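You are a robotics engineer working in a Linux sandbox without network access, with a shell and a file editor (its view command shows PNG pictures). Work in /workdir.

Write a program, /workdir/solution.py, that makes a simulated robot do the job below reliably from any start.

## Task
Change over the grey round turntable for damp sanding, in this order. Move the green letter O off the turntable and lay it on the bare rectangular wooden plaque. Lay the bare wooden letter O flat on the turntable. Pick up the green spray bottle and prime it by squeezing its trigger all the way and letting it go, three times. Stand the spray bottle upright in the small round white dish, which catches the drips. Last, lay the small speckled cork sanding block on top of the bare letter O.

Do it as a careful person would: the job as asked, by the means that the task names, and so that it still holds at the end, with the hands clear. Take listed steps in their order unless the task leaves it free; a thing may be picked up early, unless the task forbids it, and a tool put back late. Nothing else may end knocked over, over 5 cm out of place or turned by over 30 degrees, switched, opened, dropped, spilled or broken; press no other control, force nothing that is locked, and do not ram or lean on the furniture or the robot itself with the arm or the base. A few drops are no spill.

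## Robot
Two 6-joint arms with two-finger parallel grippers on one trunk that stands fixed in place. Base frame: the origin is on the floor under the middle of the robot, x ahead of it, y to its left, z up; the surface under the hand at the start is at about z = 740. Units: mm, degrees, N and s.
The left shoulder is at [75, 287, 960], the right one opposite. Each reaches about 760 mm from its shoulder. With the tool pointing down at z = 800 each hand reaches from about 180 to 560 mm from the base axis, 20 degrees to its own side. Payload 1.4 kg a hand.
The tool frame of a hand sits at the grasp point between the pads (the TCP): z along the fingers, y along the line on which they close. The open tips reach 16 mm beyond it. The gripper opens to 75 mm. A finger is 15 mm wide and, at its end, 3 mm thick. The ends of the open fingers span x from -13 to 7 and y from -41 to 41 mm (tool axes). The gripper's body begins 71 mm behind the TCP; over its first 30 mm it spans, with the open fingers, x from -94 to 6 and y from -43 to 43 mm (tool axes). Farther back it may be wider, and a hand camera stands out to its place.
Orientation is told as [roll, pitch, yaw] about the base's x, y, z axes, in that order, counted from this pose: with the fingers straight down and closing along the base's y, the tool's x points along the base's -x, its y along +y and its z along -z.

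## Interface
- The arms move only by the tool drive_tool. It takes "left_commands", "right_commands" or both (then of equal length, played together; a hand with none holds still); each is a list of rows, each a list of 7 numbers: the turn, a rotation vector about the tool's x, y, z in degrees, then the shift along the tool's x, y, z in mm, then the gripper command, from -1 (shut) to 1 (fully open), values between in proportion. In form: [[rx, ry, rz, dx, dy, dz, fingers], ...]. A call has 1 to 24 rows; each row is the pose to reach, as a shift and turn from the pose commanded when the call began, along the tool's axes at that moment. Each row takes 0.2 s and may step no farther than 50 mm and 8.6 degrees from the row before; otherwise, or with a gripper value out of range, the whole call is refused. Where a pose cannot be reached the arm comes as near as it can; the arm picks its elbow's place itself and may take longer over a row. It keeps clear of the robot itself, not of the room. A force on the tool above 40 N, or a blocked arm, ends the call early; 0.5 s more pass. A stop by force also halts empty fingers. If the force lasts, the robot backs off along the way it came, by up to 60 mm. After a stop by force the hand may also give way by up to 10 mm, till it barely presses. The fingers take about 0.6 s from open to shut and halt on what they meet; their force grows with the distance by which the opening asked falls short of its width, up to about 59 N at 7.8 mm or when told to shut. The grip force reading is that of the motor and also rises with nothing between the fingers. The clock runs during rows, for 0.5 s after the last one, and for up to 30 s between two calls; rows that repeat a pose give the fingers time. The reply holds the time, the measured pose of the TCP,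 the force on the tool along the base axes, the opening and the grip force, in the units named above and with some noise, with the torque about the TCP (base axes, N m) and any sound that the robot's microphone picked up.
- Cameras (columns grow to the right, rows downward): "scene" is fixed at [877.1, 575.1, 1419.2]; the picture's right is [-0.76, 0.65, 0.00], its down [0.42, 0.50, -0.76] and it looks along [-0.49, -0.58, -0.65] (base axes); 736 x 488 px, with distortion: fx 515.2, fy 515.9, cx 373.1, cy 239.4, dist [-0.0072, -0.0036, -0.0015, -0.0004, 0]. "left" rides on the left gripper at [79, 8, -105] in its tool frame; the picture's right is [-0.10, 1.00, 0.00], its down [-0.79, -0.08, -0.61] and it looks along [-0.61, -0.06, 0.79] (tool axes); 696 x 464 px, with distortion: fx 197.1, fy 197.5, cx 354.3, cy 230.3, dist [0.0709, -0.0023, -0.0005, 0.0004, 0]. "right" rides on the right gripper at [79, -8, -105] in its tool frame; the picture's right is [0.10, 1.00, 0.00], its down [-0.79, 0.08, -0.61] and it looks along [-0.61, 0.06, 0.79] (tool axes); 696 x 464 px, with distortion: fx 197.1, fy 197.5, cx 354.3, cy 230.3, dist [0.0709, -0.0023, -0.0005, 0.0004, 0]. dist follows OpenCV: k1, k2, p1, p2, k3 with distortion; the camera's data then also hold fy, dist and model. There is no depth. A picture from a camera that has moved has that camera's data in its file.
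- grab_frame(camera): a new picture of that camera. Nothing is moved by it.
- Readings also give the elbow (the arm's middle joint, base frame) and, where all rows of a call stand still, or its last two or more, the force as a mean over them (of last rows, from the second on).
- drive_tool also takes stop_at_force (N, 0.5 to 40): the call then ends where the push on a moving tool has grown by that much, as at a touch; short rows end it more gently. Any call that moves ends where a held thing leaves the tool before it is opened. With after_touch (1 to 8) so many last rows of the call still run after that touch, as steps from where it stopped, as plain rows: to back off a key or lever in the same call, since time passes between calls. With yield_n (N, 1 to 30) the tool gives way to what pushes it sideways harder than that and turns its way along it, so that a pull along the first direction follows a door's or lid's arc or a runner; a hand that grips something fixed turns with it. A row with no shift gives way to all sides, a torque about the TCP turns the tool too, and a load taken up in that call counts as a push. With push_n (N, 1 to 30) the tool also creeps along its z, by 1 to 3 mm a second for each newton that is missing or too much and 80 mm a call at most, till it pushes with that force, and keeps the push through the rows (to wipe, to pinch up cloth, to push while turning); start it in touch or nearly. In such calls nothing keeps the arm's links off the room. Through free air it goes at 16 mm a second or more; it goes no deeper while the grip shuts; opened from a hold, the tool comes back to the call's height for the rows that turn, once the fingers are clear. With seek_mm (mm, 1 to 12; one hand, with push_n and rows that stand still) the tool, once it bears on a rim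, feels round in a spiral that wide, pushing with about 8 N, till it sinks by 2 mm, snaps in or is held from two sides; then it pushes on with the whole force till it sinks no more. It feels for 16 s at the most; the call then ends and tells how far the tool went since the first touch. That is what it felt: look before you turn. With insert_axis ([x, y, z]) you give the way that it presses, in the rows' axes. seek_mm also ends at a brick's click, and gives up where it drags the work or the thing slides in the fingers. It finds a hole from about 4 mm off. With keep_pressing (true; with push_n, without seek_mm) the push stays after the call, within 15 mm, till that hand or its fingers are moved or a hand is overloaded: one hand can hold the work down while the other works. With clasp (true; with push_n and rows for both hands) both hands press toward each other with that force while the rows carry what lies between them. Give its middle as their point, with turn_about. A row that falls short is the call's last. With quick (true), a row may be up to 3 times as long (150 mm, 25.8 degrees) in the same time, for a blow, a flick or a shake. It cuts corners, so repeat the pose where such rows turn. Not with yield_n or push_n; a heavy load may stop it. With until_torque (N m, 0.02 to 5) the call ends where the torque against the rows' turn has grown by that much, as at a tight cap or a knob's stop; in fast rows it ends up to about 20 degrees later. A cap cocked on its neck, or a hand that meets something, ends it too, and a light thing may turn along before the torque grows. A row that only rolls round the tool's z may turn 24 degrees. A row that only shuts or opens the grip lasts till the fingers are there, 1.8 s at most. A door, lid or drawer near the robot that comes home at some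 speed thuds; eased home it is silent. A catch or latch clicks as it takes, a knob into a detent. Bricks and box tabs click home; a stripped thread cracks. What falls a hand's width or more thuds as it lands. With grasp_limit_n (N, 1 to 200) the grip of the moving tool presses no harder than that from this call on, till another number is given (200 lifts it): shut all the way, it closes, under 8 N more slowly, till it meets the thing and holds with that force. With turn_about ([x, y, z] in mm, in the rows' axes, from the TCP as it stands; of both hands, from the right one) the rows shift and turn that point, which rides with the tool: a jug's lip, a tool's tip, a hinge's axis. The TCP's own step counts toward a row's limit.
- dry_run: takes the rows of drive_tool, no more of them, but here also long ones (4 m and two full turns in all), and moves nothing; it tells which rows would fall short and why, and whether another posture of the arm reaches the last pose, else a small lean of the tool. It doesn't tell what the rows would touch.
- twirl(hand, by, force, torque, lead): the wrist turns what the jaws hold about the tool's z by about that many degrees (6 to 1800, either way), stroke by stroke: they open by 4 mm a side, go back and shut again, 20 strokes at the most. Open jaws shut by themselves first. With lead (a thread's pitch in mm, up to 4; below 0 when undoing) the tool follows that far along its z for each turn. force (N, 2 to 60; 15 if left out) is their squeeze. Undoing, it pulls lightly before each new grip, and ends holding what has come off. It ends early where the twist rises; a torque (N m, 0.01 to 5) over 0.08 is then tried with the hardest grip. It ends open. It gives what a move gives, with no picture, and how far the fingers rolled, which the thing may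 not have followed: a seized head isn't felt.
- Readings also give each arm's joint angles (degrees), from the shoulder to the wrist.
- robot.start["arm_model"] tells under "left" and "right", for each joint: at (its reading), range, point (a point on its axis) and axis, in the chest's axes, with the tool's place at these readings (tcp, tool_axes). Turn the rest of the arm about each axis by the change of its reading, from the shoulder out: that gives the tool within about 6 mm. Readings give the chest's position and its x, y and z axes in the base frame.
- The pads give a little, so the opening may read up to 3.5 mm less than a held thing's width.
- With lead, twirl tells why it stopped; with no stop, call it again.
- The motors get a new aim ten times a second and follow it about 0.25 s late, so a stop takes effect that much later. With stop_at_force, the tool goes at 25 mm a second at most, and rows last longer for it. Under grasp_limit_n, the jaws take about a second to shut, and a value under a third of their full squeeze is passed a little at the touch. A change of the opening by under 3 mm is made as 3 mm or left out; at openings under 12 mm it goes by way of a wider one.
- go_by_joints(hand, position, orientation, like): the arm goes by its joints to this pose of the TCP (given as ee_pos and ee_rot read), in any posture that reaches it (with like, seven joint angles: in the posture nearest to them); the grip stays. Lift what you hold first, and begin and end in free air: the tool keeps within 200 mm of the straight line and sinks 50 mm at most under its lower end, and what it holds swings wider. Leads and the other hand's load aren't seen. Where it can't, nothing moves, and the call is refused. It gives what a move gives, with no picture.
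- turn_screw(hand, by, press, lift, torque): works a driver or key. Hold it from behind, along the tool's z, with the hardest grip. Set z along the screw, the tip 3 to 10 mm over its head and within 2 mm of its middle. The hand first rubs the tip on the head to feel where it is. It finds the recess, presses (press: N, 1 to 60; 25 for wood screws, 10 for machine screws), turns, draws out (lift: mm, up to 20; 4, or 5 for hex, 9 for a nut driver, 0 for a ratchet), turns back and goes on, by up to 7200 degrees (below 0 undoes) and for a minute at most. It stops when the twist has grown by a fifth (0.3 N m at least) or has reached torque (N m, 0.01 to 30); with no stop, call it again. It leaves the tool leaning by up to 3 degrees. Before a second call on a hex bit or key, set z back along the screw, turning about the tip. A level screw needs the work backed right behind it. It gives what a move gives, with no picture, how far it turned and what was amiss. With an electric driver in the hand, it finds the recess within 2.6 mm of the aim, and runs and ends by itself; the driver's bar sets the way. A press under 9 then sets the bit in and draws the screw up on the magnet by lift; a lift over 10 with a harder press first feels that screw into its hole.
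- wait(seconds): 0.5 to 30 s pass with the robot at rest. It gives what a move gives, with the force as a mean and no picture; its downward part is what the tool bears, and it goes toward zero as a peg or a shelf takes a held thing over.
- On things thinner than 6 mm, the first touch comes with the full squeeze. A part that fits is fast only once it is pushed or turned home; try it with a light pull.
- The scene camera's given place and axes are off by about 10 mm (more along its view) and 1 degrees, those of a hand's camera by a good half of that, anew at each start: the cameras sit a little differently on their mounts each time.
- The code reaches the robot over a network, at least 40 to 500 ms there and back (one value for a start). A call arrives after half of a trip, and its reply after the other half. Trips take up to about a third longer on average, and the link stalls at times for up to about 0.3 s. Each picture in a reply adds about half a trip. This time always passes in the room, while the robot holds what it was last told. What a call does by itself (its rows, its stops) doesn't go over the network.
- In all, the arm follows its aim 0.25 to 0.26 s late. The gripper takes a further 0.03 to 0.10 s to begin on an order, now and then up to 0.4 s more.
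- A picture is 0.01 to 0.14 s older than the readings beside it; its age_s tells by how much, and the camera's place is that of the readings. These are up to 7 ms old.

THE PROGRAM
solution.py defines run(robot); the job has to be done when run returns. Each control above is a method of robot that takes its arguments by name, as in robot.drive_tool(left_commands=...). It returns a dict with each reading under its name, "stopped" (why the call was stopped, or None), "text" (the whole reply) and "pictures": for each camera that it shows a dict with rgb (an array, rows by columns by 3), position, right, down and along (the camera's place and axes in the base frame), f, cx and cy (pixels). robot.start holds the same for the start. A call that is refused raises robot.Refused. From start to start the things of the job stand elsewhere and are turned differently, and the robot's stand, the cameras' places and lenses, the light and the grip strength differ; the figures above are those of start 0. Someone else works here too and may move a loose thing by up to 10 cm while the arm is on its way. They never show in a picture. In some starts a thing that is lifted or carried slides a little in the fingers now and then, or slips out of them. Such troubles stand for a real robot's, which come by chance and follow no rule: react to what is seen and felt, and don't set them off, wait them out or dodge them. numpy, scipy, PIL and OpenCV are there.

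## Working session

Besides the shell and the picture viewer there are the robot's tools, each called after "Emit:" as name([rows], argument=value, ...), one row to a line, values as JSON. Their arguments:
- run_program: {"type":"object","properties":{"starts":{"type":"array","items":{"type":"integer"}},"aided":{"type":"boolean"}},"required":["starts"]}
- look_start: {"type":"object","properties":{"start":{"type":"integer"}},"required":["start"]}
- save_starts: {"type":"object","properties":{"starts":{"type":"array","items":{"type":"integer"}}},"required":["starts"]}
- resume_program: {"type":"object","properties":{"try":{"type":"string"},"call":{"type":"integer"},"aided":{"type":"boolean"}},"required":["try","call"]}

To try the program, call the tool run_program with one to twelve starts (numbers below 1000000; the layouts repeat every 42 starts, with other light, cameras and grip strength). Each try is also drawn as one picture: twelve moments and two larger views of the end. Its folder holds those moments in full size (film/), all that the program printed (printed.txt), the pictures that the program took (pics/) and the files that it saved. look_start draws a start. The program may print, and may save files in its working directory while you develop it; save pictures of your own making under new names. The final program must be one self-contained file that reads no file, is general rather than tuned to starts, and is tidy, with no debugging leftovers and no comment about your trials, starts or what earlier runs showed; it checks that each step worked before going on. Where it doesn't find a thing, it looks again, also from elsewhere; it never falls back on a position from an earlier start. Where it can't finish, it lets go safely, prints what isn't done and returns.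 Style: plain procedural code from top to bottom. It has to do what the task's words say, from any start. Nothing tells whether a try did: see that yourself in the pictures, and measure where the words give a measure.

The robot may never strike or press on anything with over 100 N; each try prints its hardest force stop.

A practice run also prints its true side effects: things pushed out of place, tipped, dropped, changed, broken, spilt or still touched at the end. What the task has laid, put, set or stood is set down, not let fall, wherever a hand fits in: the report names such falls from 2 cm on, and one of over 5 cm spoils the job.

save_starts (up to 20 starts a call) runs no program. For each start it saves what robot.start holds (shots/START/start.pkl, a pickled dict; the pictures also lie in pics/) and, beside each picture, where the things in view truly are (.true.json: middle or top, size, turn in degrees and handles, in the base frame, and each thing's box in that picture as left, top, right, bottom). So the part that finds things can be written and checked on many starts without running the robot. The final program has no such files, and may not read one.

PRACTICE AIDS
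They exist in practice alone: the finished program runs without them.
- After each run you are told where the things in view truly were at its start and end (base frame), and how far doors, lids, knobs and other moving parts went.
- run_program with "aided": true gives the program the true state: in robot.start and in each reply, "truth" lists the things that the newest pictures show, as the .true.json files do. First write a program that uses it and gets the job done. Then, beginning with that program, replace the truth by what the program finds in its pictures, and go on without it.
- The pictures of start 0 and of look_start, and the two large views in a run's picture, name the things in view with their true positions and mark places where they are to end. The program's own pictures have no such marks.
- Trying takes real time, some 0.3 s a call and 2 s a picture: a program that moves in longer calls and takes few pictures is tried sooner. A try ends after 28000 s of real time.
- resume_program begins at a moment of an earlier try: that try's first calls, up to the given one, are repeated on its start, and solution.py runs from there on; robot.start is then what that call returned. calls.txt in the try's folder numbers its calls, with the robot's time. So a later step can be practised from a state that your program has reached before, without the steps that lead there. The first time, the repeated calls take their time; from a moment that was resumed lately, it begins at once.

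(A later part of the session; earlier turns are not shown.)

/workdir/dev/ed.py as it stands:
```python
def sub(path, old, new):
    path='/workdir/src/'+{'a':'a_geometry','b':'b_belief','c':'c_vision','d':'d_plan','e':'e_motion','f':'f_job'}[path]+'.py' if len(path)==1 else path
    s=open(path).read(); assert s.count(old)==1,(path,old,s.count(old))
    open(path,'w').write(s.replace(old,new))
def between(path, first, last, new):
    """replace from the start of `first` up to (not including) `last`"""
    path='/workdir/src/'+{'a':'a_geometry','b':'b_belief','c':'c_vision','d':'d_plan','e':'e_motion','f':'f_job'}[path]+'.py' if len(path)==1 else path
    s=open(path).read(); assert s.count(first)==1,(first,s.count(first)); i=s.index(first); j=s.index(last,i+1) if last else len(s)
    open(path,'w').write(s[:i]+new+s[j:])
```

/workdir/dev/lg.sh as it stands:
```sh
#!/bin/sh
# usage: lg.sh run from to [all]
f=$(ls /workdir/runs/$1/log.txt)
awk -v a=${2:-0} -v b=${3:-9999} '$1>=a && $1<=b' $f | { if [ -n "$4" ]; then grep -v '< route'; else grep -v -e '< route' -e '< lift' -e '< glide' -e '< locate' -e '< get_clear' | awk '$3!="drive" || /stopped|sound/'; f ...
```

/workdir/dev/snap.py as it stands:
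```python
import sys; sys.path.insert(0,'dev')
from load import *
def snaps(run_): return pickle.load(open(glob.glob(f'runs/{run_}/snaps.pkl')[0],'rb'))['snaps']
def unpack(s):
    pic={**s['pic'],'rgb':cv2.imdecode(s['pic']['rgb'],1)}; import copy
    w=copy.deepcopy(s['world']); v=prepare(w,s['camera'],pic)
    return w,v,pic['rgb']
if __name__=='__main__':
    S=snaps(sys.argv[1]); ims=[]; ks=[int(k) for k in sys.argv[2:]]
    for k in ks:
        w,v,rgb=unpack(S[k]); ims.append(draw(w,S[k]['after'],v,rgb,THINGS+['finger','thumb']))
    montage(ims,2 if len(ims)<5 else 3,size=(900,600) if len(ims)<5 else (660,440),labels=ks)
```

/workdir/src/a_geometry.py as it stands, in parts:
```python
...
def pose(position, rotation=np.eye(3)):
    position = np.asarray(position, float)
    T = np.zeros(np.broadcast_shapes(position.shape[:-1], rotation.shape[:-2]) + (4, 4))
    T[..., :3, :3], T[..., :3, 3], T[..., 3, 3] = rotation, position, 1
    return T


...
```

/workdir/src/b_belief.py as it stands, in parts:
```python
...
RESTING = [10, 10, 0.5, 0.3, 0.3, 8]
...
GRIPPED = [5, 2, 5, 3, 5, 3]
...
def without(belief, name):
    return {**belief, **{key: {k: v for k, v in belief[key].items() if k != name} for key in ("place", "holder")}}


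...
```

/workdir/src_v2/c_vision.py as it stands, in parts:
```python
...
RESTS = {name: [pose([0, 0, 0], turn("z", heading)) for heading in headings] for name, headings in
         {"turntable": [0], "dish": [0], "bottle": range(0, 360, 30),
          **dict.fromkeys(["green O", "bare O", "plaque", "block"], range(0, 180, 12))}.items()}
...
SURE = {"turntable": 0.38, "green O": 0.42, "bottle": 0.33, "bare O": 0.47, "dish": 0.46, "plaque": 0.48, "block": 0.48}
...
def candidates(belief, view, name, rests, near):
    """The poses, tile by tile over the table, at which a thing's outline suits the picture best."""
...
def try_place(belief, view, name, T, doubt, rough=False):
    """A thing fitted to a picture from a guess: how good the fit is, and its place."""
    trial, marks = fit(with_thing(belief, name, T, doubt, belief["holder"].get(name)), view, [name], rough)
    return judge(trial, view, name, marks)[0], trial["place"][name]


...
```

Emit:
run_program(starts=[42,84,55,100,118,121], aided=true)

```text
start 42: the program ran to its end; ended at 473 s after 271 calls; force stops 0; side effects: none; picture: runs/030_start42/film.png
truly, at the start (base frame, mm): ring letter middle [608.0, -172.0, 813.0], turned 1.0 degrees; bare plaque middle [688.0, -22.0, 749.0], turned -38.0 degrees; bare oh letter middle [337.0, -218.0, 755.0], turned 6.0 degrees; banding wheel top top [601.0, -163.0, 798.0], turned -135.0 degrees; water mister middle [524.0, 80.0, 852.0], turned 149.0 degrees; small spray bottle trigger middle [550.0, 64.0, 920.0], turned to -0.0 degrees (shut 0.0, open 20.0); mixing dish middle [591.0, 282.0, 754.0], turned -137.0 degrees; sanding block middle [311.0, -3.0, 755.0], turned 140.0 degrees; stencilled tee letter middle [222.0, -365.0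, 755.0], turned -135.0 degrees; banding wheel head middle [601.0, -163.0, 792.0], turned to 0.0 degrees (shut 0.0, open 360.0); banding wheel middle [601.0, -163.0, 762.0], turned -135.0 degrees; mosaic letter middle [135.0, -457.0, 755.0], turned -135.0 degrees
truly, at the end (base frame, mm): ring letter middle [693.0, 12.0, 773.0], turned -63.0 degrees; bare plaque middle [689.0, -21.0, 749.0], turned -38.0 degrees; bare oh letter middle [601.0, -161.0, 813.0], turned -60.0 degrees; water mister middle [602.0, 281.0, 861.0], turned 179.0 degrees; small spray bottle trigger middle [634.0, 280.0, 928.0], turned to -0.0 degrees (shut 0.0, open 20.0); mixing dish middle [591.0, 281.0, 754.0], turned -137.0 degrees; sanding block middle [600.0, -162.0, 844.0], turned 33.0 degrees; jar lid middle [319.0, -624.0, 819.0], turned 160.0 degrees; mosaic letter middle [135.0, -457.0, 755.0], turned -135.0 degrees; sage paint jar middle [319.0, -624.0, 782.0], turned 160.0 degrees; stencilled tee letter middle [222.0, -365.0, 755.0], turned -135.0 degrees; tub lid middle [81.0, -632.0, 789.0], turned 171.0 degrees; filler tub middle [81.0, -632.0, 765.0], turned 171.0 degrees; black paintbrush middle [263.0, -789.0, 829.0], turned -174.0 degrees; grey paintbrush middle [457.0, -532.0, 746.0], turned -57.0 degrees; jar lid middle [114.0, -775.0, 805.0], turned -142.0 degrees
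truly, parts that move: small spray bottle trigger turns from 0 (shut) to 20 (open) degrees: -0 at the start, -0 to 20 on the way, -0 at the end; banding wheel head turns from 0 (shut) to 360 (open) degrees: 0 at the start, -7 to 0 on the way, -7 at the end
Trouble: the green O slipped out of the right hand
The turntable is changed over.

start 84: the program ran to its end; ended at 478 s after 297 calls; force stops 0; side effects: none; picture: runs/030_start84/film.png
truly, at the start (base frame, mm): ring letter middle [608.0, -173.0, 813.0], turned 1.0 degrees; bare plaque middle [688.0, -22.0, 749.0], turned -38.0 degrees; bare oh letter middle [337.0, -218.0, 755.0], turned 6.0 degrees; banding wheel top top [601.0, -163.0, 798.0], turned -135.0 degrees; water mister middle [524.0, 80.0, 852.0], turned 149.0 degrees; small spray bottle trigger middle [550.0, 64.0, 920.0], turned to -0.0 degrees (shut 0.0, open 20.0); mixing dish middle [591.0, 281.0, 754.0], turned -137.0 degrees; sanding block middle [311.0, -3.0, 755.0], turned 140.0 degrees; stencilled tee letter middle [222.0, -365.0, 755.0], turned -135.0 degrees; banding wheel head middle [601.0, -163.0, 792.0], turned to 0.0 degrees (shut 0.0, open 360.0); banding wheel middle [601.0, -163.0, 762.0], turned -135.0 degrees; mosaic letter middle [135.0, -457.0, 755.0], turned -135.0 degrees
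truly, at the end (base frame, mm): ring letter middle [697.0, 7.0, 773.0], turned -63.0 degrees; bare plaque middle [690.0, -21.0, 749.0], turned -38.0 degrees; bare oh letter middle [601.0, -156.0, 813.0], turned -13.0 degrees; banding wheel top top [601.0, -163.0, 798.0], turned -143.0 degrees; water mister middle [599.0, 282.0, 862.0], turned 174.0 degrees; small spray bottle trigger middle [629.0, 281.0, 930.0], turned to -0.0 degrees (shut 0.0, open 20.0); mixing dish middle [591.0, 281.0, 754.0], turned -137.0 degrees; sanding block middle [602.0, -159.0, 844.0], turned 45.0 degrees; jar lid middle [319.0, -624.0, 819.0], turned 160.0 degrees; sage paint jar middle [319.0, -624.0, 782.0], turned 160.0 degrees; mosaic letter middle [135.0, -457.0, 755.0], turned -135.0 degrees; stencilled tee letter middle [222.0, -365.0, 755.0], turned -135.0 degrees; tub lid middle [81.0, -632.0, 789.0], turned 171.0 degrees; filler tub middle [81.0, -632.0, 765.0], turned 171.0 degrees; black paintbrush middle [262.0, -789.0, 829.0], turned -174.0 degrees; grey paintbrush middle [457.0, -532.0, 746.0], turned -57.0 degrees
truly, parts that move: small spray bottle trigger turns from 0 (shut) to 20 (open) degrees: -0 at the start, -0 to 20 on the way, -0 at the end; banding wheel head turns from 0 (shut) to 360 (open) degrees: 0 at the start, -9 to 0 on the way, -7.8 at the end
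The turntable is changed over.

start 55: the program ran to its end; ended at 489 s after 255 calls; force stops 0; side effects: none; picture: runs/030_start55/film.png
truly, at the start (base frame, mm): ring letter middle [588.0, 282.0, 813.0], turned -7.0 degrees; bare plaque middle [574.0, 492.0, 749.0], turned 179.0 degrees; bare oh letter middle [306.0, 106.0, 755.0], turned 45.0 degrees; banding wheel top top [590.0, 310.0, 798.0], turned -90.0 degrees; water mister middle [413.0, 486.0, 852.0], turned 38.0 degrees; small spray bottle trigger middle [389.0, 467.0, 920.0], turned to -0.0 degrees (shut 0.0, open 20.0); mixing dish middle [332.0, 622.0, 754.0], turned 44.0 degrees; sanding block middle [329.0, 291.0, 755.0], turned 163.0 degrees; stencilled tee letter middle [465.0, -101.0, 755.0], turned -90.0 degrees; banding wheel head middle [590.0, 310.0, 792.0], turned to 0.0 degrees (shut 0.0, open 360.0); mosaic letter middle [468.0, -227.0, 755.0], turned -90.0 degrees; banding wheel middle [590.0, 310.0, 762.0], turned -90.0 degrees
truly, at the end (base frame, mm): ring letter middle [577.0, 496.0, 773.0], turned -100.0 degrees; bare plaque middle [577.0, 493.0, 749.0], turned 179.0 degrees; bare oh letter middle [589.0, 312.0, 813.0], turned 111.0 degrees; water mister middle [325.0, 615.0, 861.0], turned 36.0 degrees; small spray bottle trigger middle [300.0, 596.0, 929.0], turned to -0.0 degrees (shut 0.0, open 20.0); mixing dish middle [332.0, 622.0, 754.0], turned 44.0 degrees; sanding block middle [586.0, 313.0, 844.0], turned -159.0 degrees; stencilled serif letter middle [363.0, -393.0, 755.0], turned -90.0 degrees; daisy letter middle [488.0, -526.0, 758.0], turned -90.0 degrees; tub lid middle [554.0, -390.0, 789.0], turned -144.0 degrees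; bare aitch letter middle [540.0, 635.0, 755.0], turned -93.0 degrees; filler tub middle [554.0, -390.0, 765.0], turned -144.0 degrees
truly, parts that move: small spray bottle trigger turns from 0 (shut) to 20 (open) degrees: -0 at the start, -0 to 20 on the way, -0 at the end; banding wheel head turns from 0 (shut) to 360 (open) degrees: 0 at the start, -1.8 to 0.3 on the way, -1.7 at the end
Trouble: the fingers did not get round the trigger
The turntable is changed over.

start 100: the program ran to its end; ended at 434 s after 252 calls; force stops 0; side effects: none; picture: runs/030_start100/film.png
truly, at the start (base frame, mm): ring letter middle [687.0, -8.0, 813.0], turned 15.0 degrees; bare plaque middle [604.0, 153.0, 749.0], turned -176.0 degrees; bare oh letter middle [601.0, -290.0, 755.0], turned -164.0 degrees; banding wheel top top [690.0, -40.0, 798.0], turned -90.0 degrees; water mister middle [348.0, -23.0, 852.0], turned 143.0 degrees; small spray bottle trigger middle [372.0, -42.0, 920.0], turned to -0.0 degrees (shut 0.0, open 20.0); mixing dish middle [467.0, 321.0, 754.0], turned -118.0 degrees; sanding block middle [366.0, -184.0, 755.0], turned 49.0 degrees
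truly, at the end (base frame, mm): ring letter middle [614.0, 146.0, 773.0], turned 90.0 degrees; bare plaque middle [604.0, 153.0, 749.0], turned -176.0 degrees; bare oh letter middle [682.0, -33.0, 813.0], turned -89.0 degrees; water mister middle [478.0, 321.0, 862.0], turned 175.0 degrees; small spray bottle trigger middle [508.0, 320.0, 930.0], turned to -0.0 degrees (shut 0.0, open 20.0); mixing dish middle [470.0, 321.0, 754.0], turned -118.0 degrees; sanding block middle [683.0, -34.0, 844.0], turned 21.0 degrees; stencilled serif letter middle [463.0, -743.0, 755.0], turned -90.0 degrees; mosaic letter middle [568.0, -577.0, 755.0], turned -90.0 degrees
truly, parts that move: small spray bottle trigger turns from 0 (shut) to 20 (open) degrees: -0 at the start, -0 to 20 on the way, -0 at the end; banding wheel head turns from 0 (shut) to 360 (open) degrees: -0 at the start, -3.3 to 1.8 on the way, -3.3 at the end; glue gun trigger turns from 0 (shut) to 22 (open) degrees: -0 at the start, -0 to -0 on the way, -0 at the end
The turntable is changed over.

start 118: the program ran to its end; ended at 370 s after 228 calls; force stops 0; side effects: none; picture: runs/030_start118/film.png
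truly, at the start (base frame, mm): ring letter middle [615.0, -147.0, 813.0], turned -172.0 degrees; bare plaque middle [728.0, -44.0, 749.0], turned -63.0 degrees; bare oh letter middle [397.0, -115.0, 755.0], turned 167.0 degrees; banding wheel top top [601.0, -163.0, 798.0], turned -135.0 degrees; water mister middle [470.0, 178.0, 852.0], turned -33.0 degrees; small spray bottle trigger middle [444.0, 194.0, 920.0], turned to -0.0 degrees (shut 0.0, open 20.0); mixing dish middle [610.0, 245.0, 754.0], turned -46.0 degrees; sanding block middle [293.0, 12.0, 755.0], turned -128.0 degrees; stencilled tee letter middle [222.0, -365.0, 755.0], turned -135.0 degrees; banding wheel head middle [601.0, -163.0, 792.0], turned to 0.0 degrees (shut 0.0, open 360.0); banding wheel middle [601.0, -163.0, 762.0], turned -135.0 degrees; mosaic letter middle [135.0, -457.0, 755.0], turned -135.0 degrees
truly, at the end (base frame, mm): ring letter middle [722.0, -12.0, 773.0], turned 107.0 degrees; bare plaque middle [729.0, -43.0, 749.0], turned -63.0 degrees; bare oh letter middle [602.0, -163.0, 813.0], turned 166.0 degrees; water mister middle [600.0, 244.0, 861.0], turned -1.0 degrees; small spray bottle trigger middle [569.0, 243.0, 929.0], turned to -0.0 degrees (shut 0.0, open 20.0); mixing dish middle [610.0, 246.0, 754.0], turned -46.0 degrees; sanding block middle [603.0, -168.0, 844.0], turned -125.0 degrees; jar lid middle [319.0, -624.0, 819.0], turned 160.0 degrees; sage paint jar middle [319.0, -624.0, 782.0], turned 160.0 degrees; mosaic letter middle [135.0, -457.0, 755.0], turned -135.0 degrees; stencilled tee letter middle [222.0, -365.0, 755.0], turned -135.0 degrees; tub lid middle [81.0, -632.0, 789.0], turned 171.0 degrees; filler tub middle [81.0, -632.0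, 765.0], turned 171.0 degrees; black paintbrush middle [263.0, -789.0, 829.0], turned -174.0 degrees; grey paintbrush middle [457.0, -532.0, 746.0], turned -57.0 degrees; jar lid middle [114.0, -775.0, 805.0], turned -142.0 degrees
truly, parts that move: small spray bottle trigger turns from 0 (shut) to 20 (open) degrees: -0 at the start, -0 to 20 on the way, -0 at the end; banding wheel head turns from 0 (shut) to 360 (open) degrees: 0 at the start, -6.2 to 0 on the way, -4.9 at the end
The turntable is changed over.

start 121: the program ran to its end; ended at 497 s after 333 calls; force stops 0; side effects: none; picture: runs/030_start121/film.png
truly, at the start (base frame, mm): ring letter middle [631.0, -230.0, 813.0], turned -129.0 degrees; bare plaque middle [725.0, -81.0, 749.0], turned 137.0 degrees; bare oh letter middle [277.0, -153.0, 755.0], turned -44.0 degrees; banding wheel top top [636.0, -198.0, 798.0], turned -135.0 degrees; water mister middle [595.0, 51.0, 852.0], turned 163.0 degrees; small spray bottle trigger middle [624.0, 42.0, 920.0], turned to -0.0 degrees (shut 0.0, open 20.0); mixing dish middle [738.0, 222.0, 754.0], turned 171.0 degrees; sanding block middle [442.0, -91.0, 755.0], turned -21.0 degrees; stencilled tee letter middle [257.0, -400.0, 755.0], turned -135.0 degrees; banding wheel head middle [636.0, -198.0, 792.0], turned to 0.0 degrees (shut 0.0, open 360.0); banding wheel middle [636.0, -198.0, 762.0], turned -135.0 degrees; mosaic letter middle [170.0, -492.0, 755.0], turned -135.0 degrees
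truly, at the end (base frame, mm): ring letter middle [718.0, -39.0, 773.0], turned -107.0 degrees; bare plaque middle [733.0, -80.0, 749.0], turned 135.0 degrees; bare oh letter middle [644.0, -197.0, 813.0], turned -98.0 degrees; banding wheel top top [636.0, -198.0, 798.0], turned -118.0 degrees; water mister middle [747.0, 221.0, 862.0], turned 172.0 degrees; small spray bottle trigger middle [776.0, 216.0, 931.0], turned to -0.0 degrees (shut 0.0, open 20.0); mixing dish middle [741.0, 222.0, 754.0], turned 170.0 degrees; sanding block middle [650.0, -200.0, 844.0], turned -11.0 degrees; mosaic letter middle [170.0, -492.0, 755.0], turned -135.0 degrees; jar lid middle [355.0, -659.0, 819.0], turned 160.0 degrees; stencilled tee letter middle [257.0, -400.0, 755.0], turned -135.0 degrees; tub lid middle [117.0, -667.0, 789.0], turned 171.0 degrees; sage paint jar middle [355.0, -659.0, 782.0], turned 160.0 degrees; filler tub middle [117.0, -667.0, 765.0], turned 171.0 degrees; stencilled serif letter middle [-21.0, -535.0, 755.0], turned -135.0 degrees; black paintbrush middle [298.0, -824.0, 829.0], turned -174.0 degrees
truly, parts that move: small spray bottle trigger turns from 0 (shut) to 20 (open) degrees: -0 at the start, -0 to 20 on the way, -0 at the end; banding wheel head turns from 0 (shut) to 360 (open) degrees: 0 at the start, 0 to 16.5 on the way, 16.5 at the end; glue gun trigger turns from 0 (shut) to 22 (open) degrees: -0 at the start, -0 to -0 on the way, -0 at the end
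Trouble: the bare O is not where it was
The turntable is changed over.
```

```bash
cd /workdir; for s in 42 84 55 100 118 121; do echo == $s; W=170 dev/lg.sh 030_start$s 30 999 all | awk '/< plan \[green/{p=1} p{print} /< pick \[.*green/{if(p){exit}}' | grep -v -e '< glide' -e '< locate' -e '< travel' -e '< lift'| tail -n 9; done; W=170 dev/lg.sh 030_start42 44 75
```

```text
== 42
 41 97.9 look#17 right gre | tur gre bot bar dis blo | (3,-2,0)
 42 99.8 drive r 3 [570.6 -175. 857.8] w 64.0 f 0.1 [-1.5 -0.4 1.6] 
 45 102.3 look#18 right gre | tur gre bot bar blo | (3,-2,0)
 45 102.3 < home_in [right] miss [0.8 0.5 0.1] 0.4deg
 46 105.5 drive r 9 [569.4 -176.2 822.7] w 64.0 f 0.1 [-0.7 -0.2 1.2] 
 47 107.3 drive r 2 [566.5 -173.4 824.5] w 36.0 f 58.6 [3.8 -1.5 3. ] 
 48 110.0 drive r 10 [564.5 -174.9 869.2] w 36.0 f 58.9 [-0.5 0.4 -5. ] 
 50 111.3 look#19 right gre | tur gre bar dis blo | (4,-2,0) gre(1,-2,0 t9/9) WHEEL -3.7
 50 111.3 < pick [right, green O]
== 84
 89 178.5 look#45 right gre | gre bot dis blo | (-1,-2,-0)
 90 180.3 drive r 4 [570.2 -176.6 855.5] w 64.0 f 0.1 [-4.7 1.3 1.9] 
 92 181.3 look#46 right gre | tur gre bot bar blo | (-1,-2,-0) tur(2,-0,2)
 92 181.3 < home_in [right] miss [0.3 -0.4 -2.3] 0.2deg
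 93 184.8 drive r 9 [569.6 -175.2 821. ] w 64.0 f 0.0 [0.8 -0.6 2. ] 
 94 186.0 drive r 2 [567.7 -173.3 821.9] w 36.5 f 59.0 [2.6 -1. 2.6] 
 95 188.6 drive r 9 [565.3 -174.3 866.8] w 36.3 f 58.8 [5.8 -1.4 -4.5] 
 97 189.7 look#47 right gre | tur gre dis blo | (-1,-2,-0) gre(0,0,0 t8/8) WHEEL -3.0
 97 189.7 < pick [right, green O]
== 55
 41 115.7 look#21 left gre | tur gre dis pla | (-4,1,-0)
 42 118.8 drive l 4 [544.9 283.9 850.2] w 64.0 f 0.0 [-5.4 1.6 0.8] 
 44 120.1 look#22 left gre | tur gre dis | (-3,1,-0)
 44 120.1 < home_in [left] miss [-1.6 1.9 -4.5] 0.7deg
 45 123.9 drive l 8 [544. 283.2 817.6] w 64.0 f 0.1 [2. -1.3 2.3] 
 46 125.3 drive l 2 [542.9 284.7 820.5] w 36.2 f 58.4 [-1.2 -0.1 2.8] 
 47 127.9 drive l 9 [540.5 283.5 867.5] w 36.2 f 57.9 [6.3 -0.8 -4. ] 
 49 129.1 look#23 left gre? | tur bot dis pla | (-3,1,1) gre(2,-1,0 t8/8)
 49 129.1 < pick [left, green O]
== 100
== 118
== 121
 89 150.4 drive r 4 [612.3 -177.4 847.9] w 64.0 f 0.1 [-0.8 -0.6 1.6] 
 91 151.4 look#27 right gre | tur gre | (4,1,-0) dis(-1,3,0)
 91 151.4 < home_in [right] miss [0.7 0.8 -0.6] 0.3deg
 92 156.8 drive r 9 [610.3 -178.9 811.2] w 64.0 f 0.0 [0.1 0.7 2.3] 
 93 157.6 drive r 1 [610.5 -178.3 811.9] w 64.0 f 0.1 [1. 0.1 -1.7] 
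 94 163.4 drive r 2 [613.4 -181.2 815.7] w 45.8 f 56.3 [0.5 -0.6 1.3] 
 95 165.8 drive r 9 [606.8 -178.4 857.8] w 42.2 f 55.2 [-3.8 -0.3 -6.1] 
 97 166.8 look#28 right gre | tur gre | JUMP [gre] (4,2,-0) gre(3,0,-0 t10/10) dis(-1,3,0) WHEEL 11.2
 97 166.8 < pick [right, green O]
 45 102.3 look#18 right gre | tur gre bot bar blo | (3,-2,0)
 45 102.3 < home_in [right] miss [0.8 0.5 0.1] 0.4deg
 50 111.3 look#19 right gre | tur gre bar dis blo | (4,-2,0) gre(1,-2,0 t9/9) WHEEL -3.7
 50 111.3 < pick [right, green O]
 52 116.0 drive r 24 [601.9 -138.2 935. ] w 0.0 f 44.1 [0.2 -0.1 0.9] stopped in row 7 (right hand): the held thing left the tool; the comma 
 52 116.0 !! travel RuntimeError(the green O slipped out of the right hand)
 52 116.0 !! set_down RuntimeError(the green O slipped out of the right hand)
 54 117.2 look#20 scene pla gre | tur gre bot bar dis pla blo | JUMP [gre] (5,-2,0)
 54 117.2 < plan [green O] cost 20.0 right [589.5 -150.3 827.3] h78 t60 spot False
 54 117.2 < plan [green O] cost 18.9 right [589.5 -150.3 827.3] h78 t60 spot False
 54 117.2 < plan [green O] cost 20.0 right [589.5 -150.3 827.3] h78 t60 spot False
 56 136.4 < travel [right] [589.5 -150.3 887.3] h78 t60 miss [1.1 -0.4 -1.7]
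 59 139.1 look#21 right gre | tur gre bot dis blo | (5,-2,1)
 62 142.3 look#22 right gre | tur gre bot blo | (5,-2,1)
 63 144.2 < home_in [right] miss [-1.7 -0.2 -2.2] 0.5deg
 68 152.6 look#23 right gre | tur gre bot dis blo | JUMP [dis] (4,-2,0) gre(0,-0,-0 t2/3) dis(-0,124,0)
 68 152.6 < pick [right, green O]
 70 159.0 < travel [right] [670.8 29.2 845.6] h28 t60 miss [-3.1 1.6 -1.3]
 72 160.2 look#24 right gre pla | gre pla | (4,-2,0) gre(-0,-0,-0 t1/1) dis(-1,124,0)
 74 162.4 look#25 scene pla | tur gre bot bar dis pla blo | JUMP [dis] (5,-2,0) gre(-0,-0,-1 t1/2)
```

```bash
cd /workdir; W=170 dev/lg.sh 030_start121 0 999 | grep -B7 -A2 WHEEL | head -60; echo; W=170 dev/lg.sh 030_start55 0 999 all | grep -B14 -A22 "round the trigger" | head -60
```

```text
 79 123.4 look#25 scene bot | tur gre bot dis pla blo | (3,2,-0)
 79 123.4 < plan [green O] cost 48.6 right [609.8 -180. 826. ] h15 t56 spot False
 82 135.1 < travel [left] [233.6 506.8 1050. ] h50 t20 miss [-1.6 1.3 -2.3]
 85 143.3 < travel [right] [609.8 -180. 886. ] h15 t56 miss [-0.5 -1.2 0.2]
 88 145.5 look#26 right gre | tur gre pla | (4,1,-0) dis(-1,3,0)
 91 151.4 look#27 right gre | tur gre | (4,1,-0) dis(-1,3,0)
 91 151.4 < home_in [right] miss [0.7 0.8 -0.6] 0.3deg
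 97 166.8 look#28 right gre | tur gre | JUMP [gre] (4,2,-0) gre(3,0,-0 t10/10) dis(-1,3,0) WHEEL 11.2
 97 166.8 < pick [right, green O]
 99 175.4 < travel [right] [666.9 -10.2 844.9] h29 t51 miss [-5.8 0.1 -6. ]
--
147 251.4 look#40 right bar | tur bot bar dis | (3,3,-0) bar(0,-5,0 t1/1) tur(12,8,2)
147 251.4 < pick [right, bare O]
150 259.0 < travel [right] [646.3 -223.7 884.9] h-8 t39 miss [-1.6 0. -0.3]
152 260.1 look#41 right bar tur | tur gre bar | JUMP [tur] (3,2,-0) bar(0,-2,1 t3/3) tur(3,-2,1)
155 262.7 look#42 scene tur | tur gre bot bar dis pla blo | (4,3,-0) bar(0,-1,-0 t3/3)
158 265.9 look#43 right bar tur | tur gre bar | (4,3,-0) bar(1,-4,0 t2/2) tur(2,-4,1)
158 265.9 < home_in [right] miss [-1.1 0.1 -3.1] 1.8deg
166 276.1 look#44 right bar | tur gre bar | (4,3,-0) tur(2,-3,1) WHEEL 13.4
166 276.1 < set_down [right, bare O, turntable] True
169 279.2 look#45 scene tur bar | tur gre bot bar dis pla blo | (4,3,-0)
--
303 457.6 look#67 right blo | tur gre bot bar blo | (4,3,0) blo(3,-2,-0 t0/1)
303 457.6 < pick [right, block]
305 462.8 < travel [right] [646. -196.1 912.5] h-10 t47 miss [1. 0.4 3.1]
307 463.8 look#68 right blo bar | tur gre bar blo | (4,2,-0) blo(5,-1,-1 t1/1) dis(-2,3,-0) bot(-2,2,1 t2/1)
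309 466.0 look#69 scene bar | tur gre bot bar dis pla blo | (4,3,-0) blo(1,-0,-1 t1/1)
312 469.5 look#70 right blo bar | tur gre bar blo | (4,3,-0) blo(2,-0,-1 t1/1) bot(-2,2,1 t2/1)
312 469.5 < home_in [right] miss [0.4 0.6 -0.7] 0.7deg
320 480.4 look#71 right blo | tur gre bar blo | (4,3,0) WHEEL 16.5
320 480.4 < set_down [right, block, bare O] True
322 482.3 look#72 scene bar blo | tur gre bot bar dis pla blo | (4,3,0)
```

```bash
cd /workdir; W=150 dev/lg.sh 030_start55 0 999 all | awk '/< pick \[.*bottle/{p=1} p{print} /squeeze_trigger/{n++; if(n==3) exit}' | grep -v '< glide' | head -70; echo; W=150 dev/lg.sh 030_start84 0 90 | grep -v travel | head -60
```

```text
120 247.1 < pick [left, bottle]
122 253.5 drive l 18 [417.3 187.5 996.8] w 23.8 f 57.7 [-5.3 -0.1 -6.6] 
122 253.5 < travel [left] [413.1 183.9 1005.3] h-29 t25 miss [-2.9 -1.8 -1.6]
124 254.7 look#42 scene bot | tur gre bot bar dis pla blo | (-3,2,0) bot(2,-2,3 t2/1)
126 262.1 drive r 24 [460.2 -170.2 966.3] w 75.0 f 0.0 [0.8 -0.7 3.5] 
127 265.8 drive r 15 [385. 130.6 929.7] w 75.0 f 0.1 [-2.5 -4.1 1.8] 
127 265.8 < travel [right] [371.3 129.4 941.4] h60 t91 miss [1.3 -0.8 1.2]
129 267.1 look#43 right bot | bot | (-4,2,0) bot(1,-1,3 t2/1)
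130 269.6 drive r 4 [397.9 157.3 928.8] w 75.0 f 0.1 [-2.3 -3.6 2.3] 
132 270.9 look#44 right bot | bot | (-4,2,0) bot(2,-2,4 t2/1)
132 270.9 < home_in [right] miss [-1.4 0.5 0.2] 0.3deg
133 274.8 drive r 11 [419.4 192.5 922.8] w 75.0 f 0.1 [-3.5 -4.5 1. ] 
134 276.0 drive r 2 [419.5 192.5 923.8] w 75.0 f 0.1 [3.4 1.6 -3.1] 
135 278.1 drive r 6 [421.7 190.5 922.4] w 51.1 f 57.6 [1.8 2.1 -0.5] 
136 280.3 drive r 6 [418.7 192.7 924.6] w 75.0 f 0.0 [1.7 1.9 -2.7] 
136 280.3 < squeeze_trigger [right] True
137 281.5 drive r 2 [420.4 191.9 924.5] w 75.0 f 0.1 [-3.7 -2.5 1.7] 
138 282.7 drive r 2 [421.2 192. 924.9] w 75.0 f 0.1 [-4.6 -5.6 -1. ] 
139 284.8 drive r 6 [425.4 189.4 923.8] w 51.3 f 57.9 [-2.9 -4.1 -1. ] 
140 286.4 drive r 6 [422.9 191.1 923.5] w 75.0 f 0.0 [0.6 0.1 0.2] 
140 286.4 < squeeze_trigger [right] True
141 287.6 drive r 2 [422.8 192.1 924.5] w 75.0 f 0.0 [-0.2 1.4 -5. ] 
142 289.4 drive r 5 [422.3 191.3 921.9] w 75.0 f 0.1 [1. 1. 2.1] 
143 292.0 drive r 9 [384.3 128.8 928.3] w 75.0 f 0.0 [2.4 3.7 -2.3] 
143 292.0 < get_clear []
145 298.8 drive r 24 [390.1 -357.3 1005.2] w 75.0 f 0.1 [1.4 1.4 -2.2] 
146 302.5 drive r 15 [242.6 -492.9 1044.8] w 75.0 f 0.1 [-3.1 4.7 -4. ] 
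146 302.5 < travel [right] [233.6 -506.8 1050. ] h-50 t20 miss [0. 1. -3.6]
148 305.9 drive l 8 [416.9 189.1 995.5] w 23.8 f 58.0 [4.3 -2.2 -3.1] 
148 305.9 < travel [left] [411.9 184.7 1005.1] h-30 t25 miss [-1.6 -0.9 -2.5]
150 307.2 look#45 scene bot | tur gre bot bar dis pla blo | (-4,2,0) bot(2,-1,4 t1/1)
152 314.5 drive r 24 [460.6 -168.8 966.2] w 75.0 f 0.0 [0. -1.2 2.7] 
153 318.2 drive r 15 [387.1 132.7 928.5] w 75.0 f 0.0 [-1.4 -3.4 2.2] 
153 318.2 < travel [right] [372. 131. 941.8] h60 t91 miss [1.4 -0.8 -0.5]
155 319.5 look#46 right bot | bot dis | (-4,2,0) bot(2,-2,4 t1/1)
156 322.1 drive r 4 [397.7 159. 927.4] w 75.0 f 0.1 [-2.3 -3.7 1.8] 
158 323.4 look#47 right bot | bot | (-4,2,0) bot(2,-2,4 t1/1)
158 323.4 < home_in [right] miss [-0.9 0. -1.9] 0.4deg
159 327.4 drive r 11 [418.5 195.4 924.1] w 75.0 f 0.0 [-3.3 -4.9 1.4] 
160 328.5 drive r 2 [420.1 193.9 925. ] w 75.0 f 0.0 [2.2 2.6 -1.8] 
161 330.7 drive r 6 [421.3 191.9 923.6] w 51.4 f 57.7 [2.4 2.5 0.2] 
162 333.3 drive r 6 [420. 192.9 924.1] w 75.0 f 0.1 [-0.4 0.1 0.2] 
162 333.3 < squeeze_trigger [right] True

 0 0.0 look#0 scene tur gre bot bar dis pla blo | tur gre bot bar dis pla blo | (-25,15,0) gre(5,-3,0) bar(3,-4,0) pla(4,0,-0) dis(-549,-911,-0) bot(-
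 5 18.5 < calibrate [left] [8.4 2.7 1.1 -0. 0.3 -0.2] [8.6 3.7]
 10 27.6 < calibrate [right] [-1.2 -2.6 6.3 0.1 0.1 0.3] [7.8 4. ]
 10 27.6 look#1 left tur gre bot bar dis? pla blo | tur gre bot bar pla blo | JUMP [tur, gre, bot, bar, dis, pla, blo] (-6,-1,0) dis(-558,-908,-0)
 10 27.6 look#2 right gre dis? | tur gre bot bar pla blo | (-2,-1,-0) dis(-559,-907,0)
 14 39.1 look#3 left dis? | tur gre bot bar pla blo | (-3,-2,-0) dis(-557,-910,0)
 18 44.2 look#4 right dis? | tur gre bot pla | (-3,-2,-0) dis(-556,-910,0) tur(-1,3,1)
 22 52.6 look#5 right tur? dis? | | (-3,-2,-0) dis(-556,-910,0) tur(-1,3,1)
 27 61.8 look#6 scene tur dis | tur gre bot bar dis pla blo | (-3,-2,-0) pla(2,2,-1) dis(-556,-910,0)
 32 72.4 look#7 right tur dis? | tur gre bot pla | (-2,-2,-0) dis(-557,-909,0) tur(5,-1,0)
 34 74.9 look#8 scene tur dis | tur gre bot bar dis pla blo | (-2,-2,-0) dis(-557,-909,0)
 39 88.2 look#9 right dis? | | (-2,-2,-0) dis(-557,-909,0)
 41 89.9 look#10 scene dis | tur gre bot bar dis pla blo | (-2,-2,-0) dis(-557,-909,0)
 45 97.3 look#11 left dis? | tur gre bot bar pla blo | (-3,-2,-0) pla(2,3,-1) dis(-557,-909,0) tur(3,-0,1)
 49 103.3 look#12 scene dis | tur gre bot bar dis pla blo | (-3,-2,-0) pla(2,2,-1) dis(-557,-910,0)
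 53 109.0 look#13 right dis? | tur gre bot bar pla blo | (-3,-1,-0) dis(-557,-910,0) tur(4,0,1)
 57 115.8 look#14 scene dis | tur gre bot bar dis pla blo | (-3,-2,-0) dis(-557,-909,0) tur(3,0,1)
 61 122.9 look#15 right dis? | tur gre bot pla blo | (-3,-1,-0) dis(-558,-909,0) tur(3,-0,1)
 63 124.5 look#16 scene dis | tur gre bot bar dis pla blo | (-3,-1,-0) dis(-558,-909,0) tur(3,-0,1)
 67 131.4 look#17 left dis | tur gre bot dis pla | JUMP [dis] (-2,-1,0) dis(-2,3,0)
 72 140.6 look#18 scene dis | tur gre bot bar dis pla blo | (-2,-1,0) dis(-1,3,0)
 76 147.0 look#19 left dis | dis pla | (-2,-1,0)
 78 148.3 look#20 scene dis | tur gre bot bar dis pla blo | (-2,-1,0)
 78 148.3 look#21 left | |
 78 148.3 look#22 right | |
 78 148.3 look#23 scene | tur gre bot bar dis pla blo | (-3,-1,0) bar(-1,-3,0)
 78 148.3 look#24 left | tur gre bot bar dis pla blo | (-1,-2,-0) dis(0,4,0)
 78 148.3 look#25 right | tur gre bot bar dis pla blo | (-1,-1,-0)
 78 148.3 look#26 left | tur gre bot bar dis pla blo | (-1,-2,-0) dis(-2,3,-0) tur(2,0,2)
 78 148.3 look#27 right | tur gre bot dis pla | (-1,-2,-0) dis(-2,2,-0)
 78 148.3 look#28 right | | (-1,-2,-0)
 78 148.3 look#29 scene | tur gre bot bar dis pla blo | (-1,-2,-0) dis(-1,3,-0)
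 78 148.3 look#30 right | tur gre bot dis pla | (-1,-2,-0)
 78 148.3 look#31 scene | tur gre bot bar dis pla blo | (-1,-2,-0)
 78 148.3 look#32 right | | (-1,-2,-0)
 78 148.3 look#33 scene | tur gre bot bar dis pla blo | (-1,-2,-0) dis(-1,3,-0)
 78 148.3 look#34 left | tur gre bot bar dis pla blo | (-1,-2,-0)
 78 148.3 look#35 scene | tur gre bot bar dis pla blo | (-1,-2,-0)
 78 148.3 look#36 right | tur gre bot bar dis pla blo | (-1,-2,-0) tur(3,0,2)
 78 148.3 look#37 scene | tur gre bot bar dis pla blo | (-1,-2,-0) tur(3,0,2)
 78 148.3 look#38 right | tur gre bot dis pla blo | (-1,-2,-0) tur(3,-0,2)
 78 148.3 look#39 scene | tur gre bot bar dis pla blo | (-1,-2,-0) tur(3,-0,2)
 78 148.3 look#40 left | tur gre bot dis pla | (-1,-2,-0)
 78 148.3 look#41 scene | tur gre bot bar dis pla blo | (-1,-2,-0)
 78 148.3 look#42 left | dis pla | (-1,-2,-0)
 78 148.3 look#43 scene | tur gre bot bar dis pla blo | (-1,-2,-0)
 80 157.7 look#44 scene pla gre | tur gre bot bar dis pla blo | (-1,-2,-0)
 80 157.7 < plan [green O] cost 28.9 right [570.1 -180.7 823. ] h86 t61 spot False
 80 157.7 < plan [green O] cost 28.4 right [570.1 -180.7 823. ] h86 t61 spot False
 80 157.7 < plan [green O] cost 28.9 right [570.1 -180.7 823. ] h86 t61 spot False
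 89 178.5 look#45 right gre | gre bot dis blo | (-1,-2,-0)
```

```bash
cd /workdir; python dev/snap.py 030_start84 0 1 3 17; cat > dev/t18.py <<'E'
import sys; sys.path.insert(0,'dev')
from t10 import *
D=pickle.load(open('runs/030_start84/snaps.pkl','rb'))
for k in (0,1,3,6,8,11,17,18):
    s=D['snaps'][k]; w,v,rgb=unpack(s); b=s['after']; w.update(D['maps'])
    res=[]
    for T in [pose([590,281,740])]+candidates(without(b,'dish'),v,'dish',RESTS['dish'],None):
        q,U=try_place(b,v,'dish',T,RESTING); res.append('%.2f %s'%(q,U[:2,3].round()))
    print(k,s['camera'],'credit %.2f'%s['world']['credit']['dish'],res)
E
python dev/t18.py
```

```text
0 scene credit 0.00 ['0.38 [580. 293.]', '0.35 [563. 308.]', '0.52 [  21. -612.]', '0.26 [ 228. -611.]', '0.09 [ 181. -380.]', '0.12 [-102. -518.]', '0.15 [ 301. -615.]', '0.08 [ 155. -354.]']
1 left credit 0.52 ['0.53 [585. 281.]', '0.53 [582. 281.]', '0.11 [ 413. -184.]', '0.53 [585. 284.]', '0.00 [855.  55.]', '0.08 [805.  51.]', '0.00 [ 580. -250.]', '0.14 [ 422. -199.]']
3 left credit 0.52 ['0.41 [584. 281.]', '0.41 [582. 282.]', '0.41 [586. 281.]', '0.15 [ 215. -423.]', '0.23 [590. 293.]', '0.00 [ 605. -260.]', '0.11 [ 270. -437.]', '0.20 [ 245. -402.]']
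6 scene credit 0.24 ['0.38 [589. 283.]', '0.38 [588. 283.]', '0.53 [  33. -630.]', '0.10 [ 199. -396.]', '0.26 [ 245. -627.]', '0.07 [ 174. -368.]', '0.10 [ 203. -623.]', '0.12 [ -83. -530.]']
8 scene credit 0.54 ['0.39 [589. 283.]', '0.38 [588. 284.]', '0.52 [  34. -629.]', '0.26 [ 246. -626.]', '0.09 [ 197. -400.]', '0.12 [ -82. -530.]', '0.07 [ 174. -368.]', '0.06 [ 124. -472.]']
11 left credit 0.53 ['0.60 [584. 281.]', '0.60 [582. 282.]', '0.60 [584. 283.]', '0.13 [708. 448.]', '0.16 [643. 383.]', '0.15 [674. 414.]', '0.00 [ 585. -250.]', '0.00 [ 610. -275.]']
17 left credit 0.54 ['0.69 [587. 283.]', '0.70 [586. 283.]', '0.69 [588. 283.]', '0.00 [ 555. -255.]', '0.25 [951.  37.]', '0.11 [868. 607.]', '0.14 [854. 594.]', '0.13 [802. 542.]']
18 scene credit 0.70 ['0.39 [589. 283.]', '0.38 [588. 283.]', '0.53 [  32. -629.]', '0.26 [ 245. -626.]', '0.18 [657. 130.]', '0.09 [ 196. -400.]', '0.12 [ -83. -529.]', '0.08 [ 173. -367.]']
```

View /tmp/a.png

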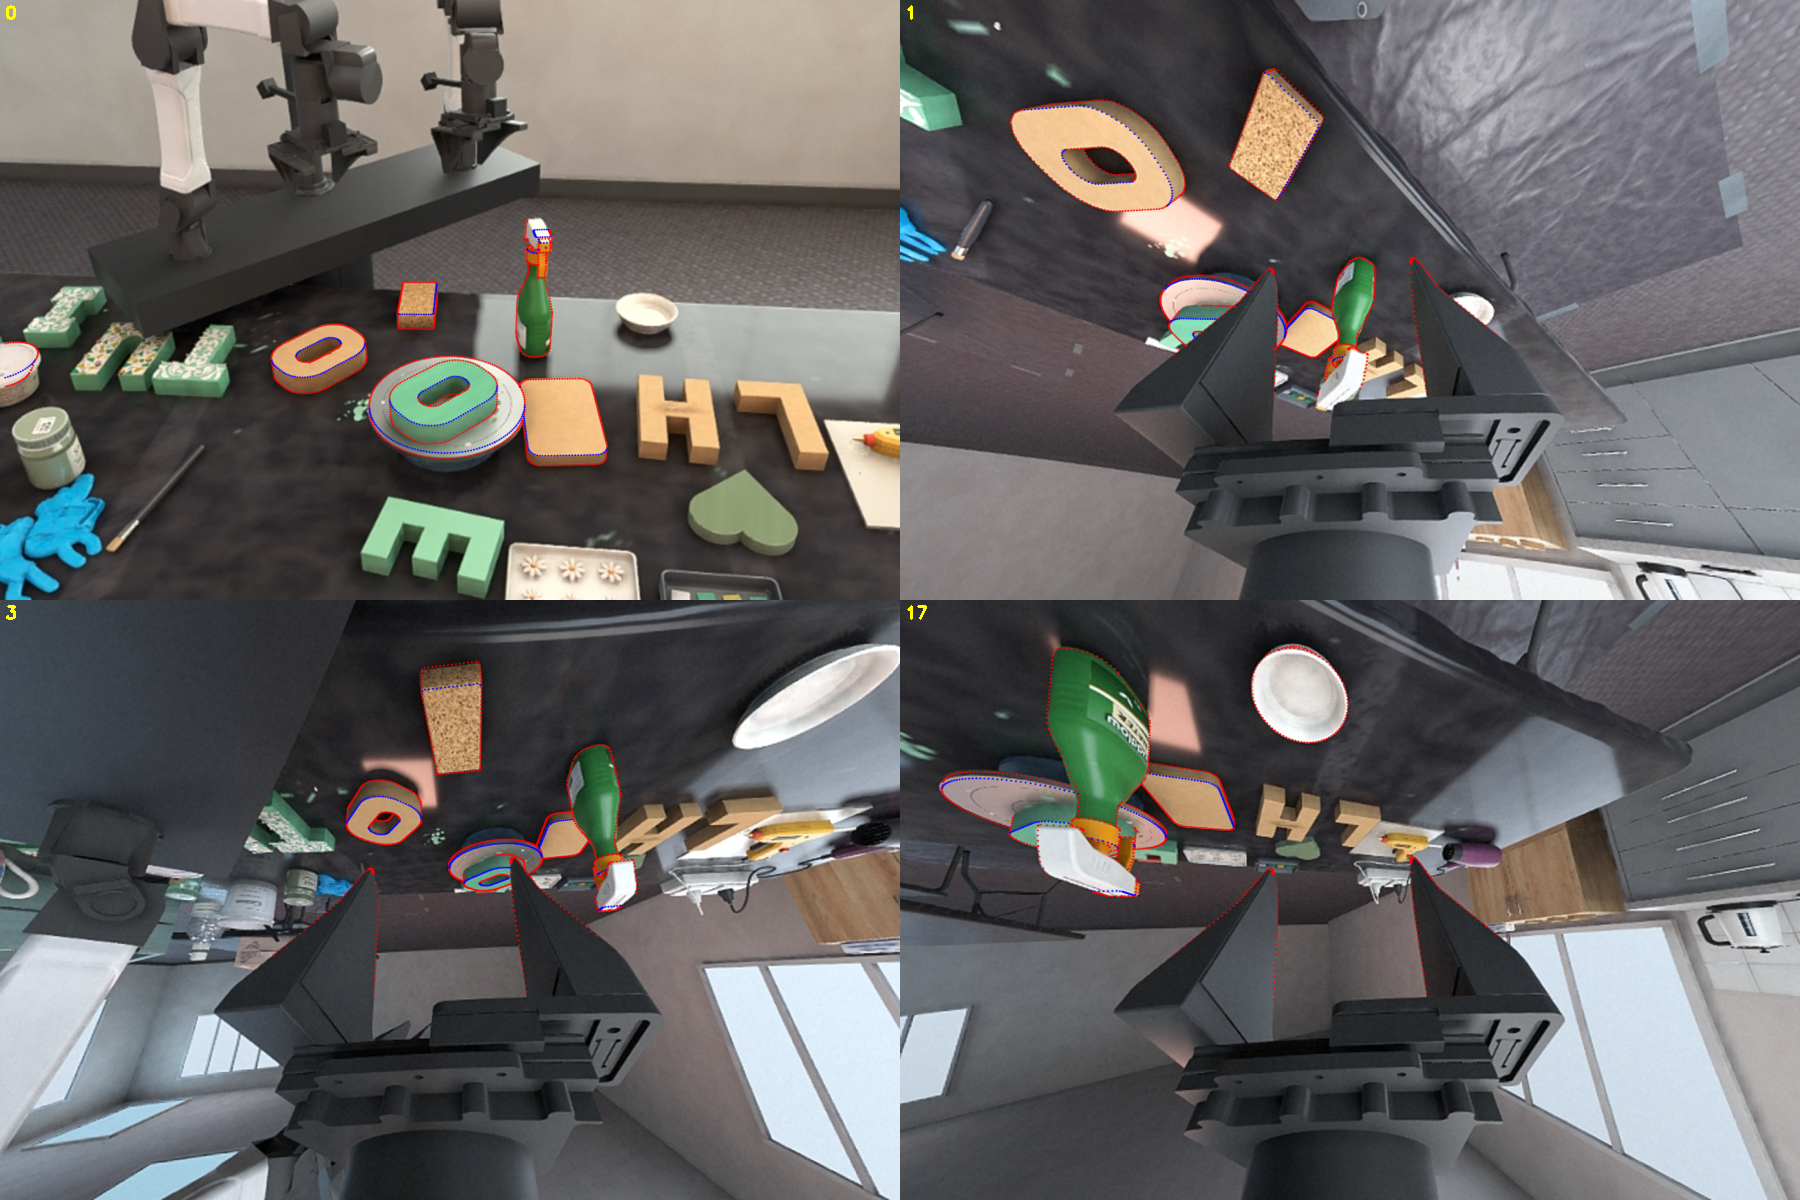

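```bash
cd /workdir; cat dev/t7.py; ls shots | wc -l; ls shots | sort -n | tr '\n' ' '; cat > /tmp/e.py <<'E'
import sys; sys.path.insert(0,'dev')
from ed import *
between('c','            if holder or (telling > 0.5 and better','                doubt = GRIPPED if holder else np','''            if better > SURE[name] and outdone(world, belief, name, place, better - quality, credit, telling, anywhere):
''')
E
grep -n "def drifted" src/c_vision.py
```

```text
import sys; sys.path.insert(0,'dev')
from load import *
def job(i):
    s=pickle.load(open(f'shots/{i}/start.pkl','rb')); w=mkworld(s); W=true_poses(truth(i).values()); t=time.time()
    for v in w['views']: study(w,v,[n for n in THINGS if len(w['witnesses'][n])<2],True)
    P=w['belief']['place']
    line=f'{i:2d} '+'|'.join(f'{len(w["witnesses"][n])} {w["credit"][n]*100:2.0f}'+((' BAD%3.0f %3.0f'%perr(n,P[n],W[n]) if perr(n,P[n],W[n])[0]>22 or abs(perr(n,P[n],W[n])[1])>12 else '') if n in P and n in W else ' none') for n in THINGS)
    for n,T in W.items(): w['belief']=with_thing(w['belief'],n,T,[1,1,.5,.3,.3,1])
    for v in w['views']: w['belief']=fit(w['belief'],v,THINGS)[0]
    chart_table(w); del w['views'],w['robot']
    pickle.dump(w,open(f'/tmp/w{i}.pkl','wb'))
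    return line
if __name__=='__main__':
    from multiprocessing import Pool
    print(THINGS)
    for l in Pool(2).imap(job,ids): print(l)
46
0 1 2 3 4 5 6 7 8 9 10 11 12 13 14 15 16 17 18 19 20 21 22 23 24 25 26 27 29 30 31 32 33 34 35 36 37 38 39 40 41 42 43 84 85 86 317:def drifted(world, view):
```

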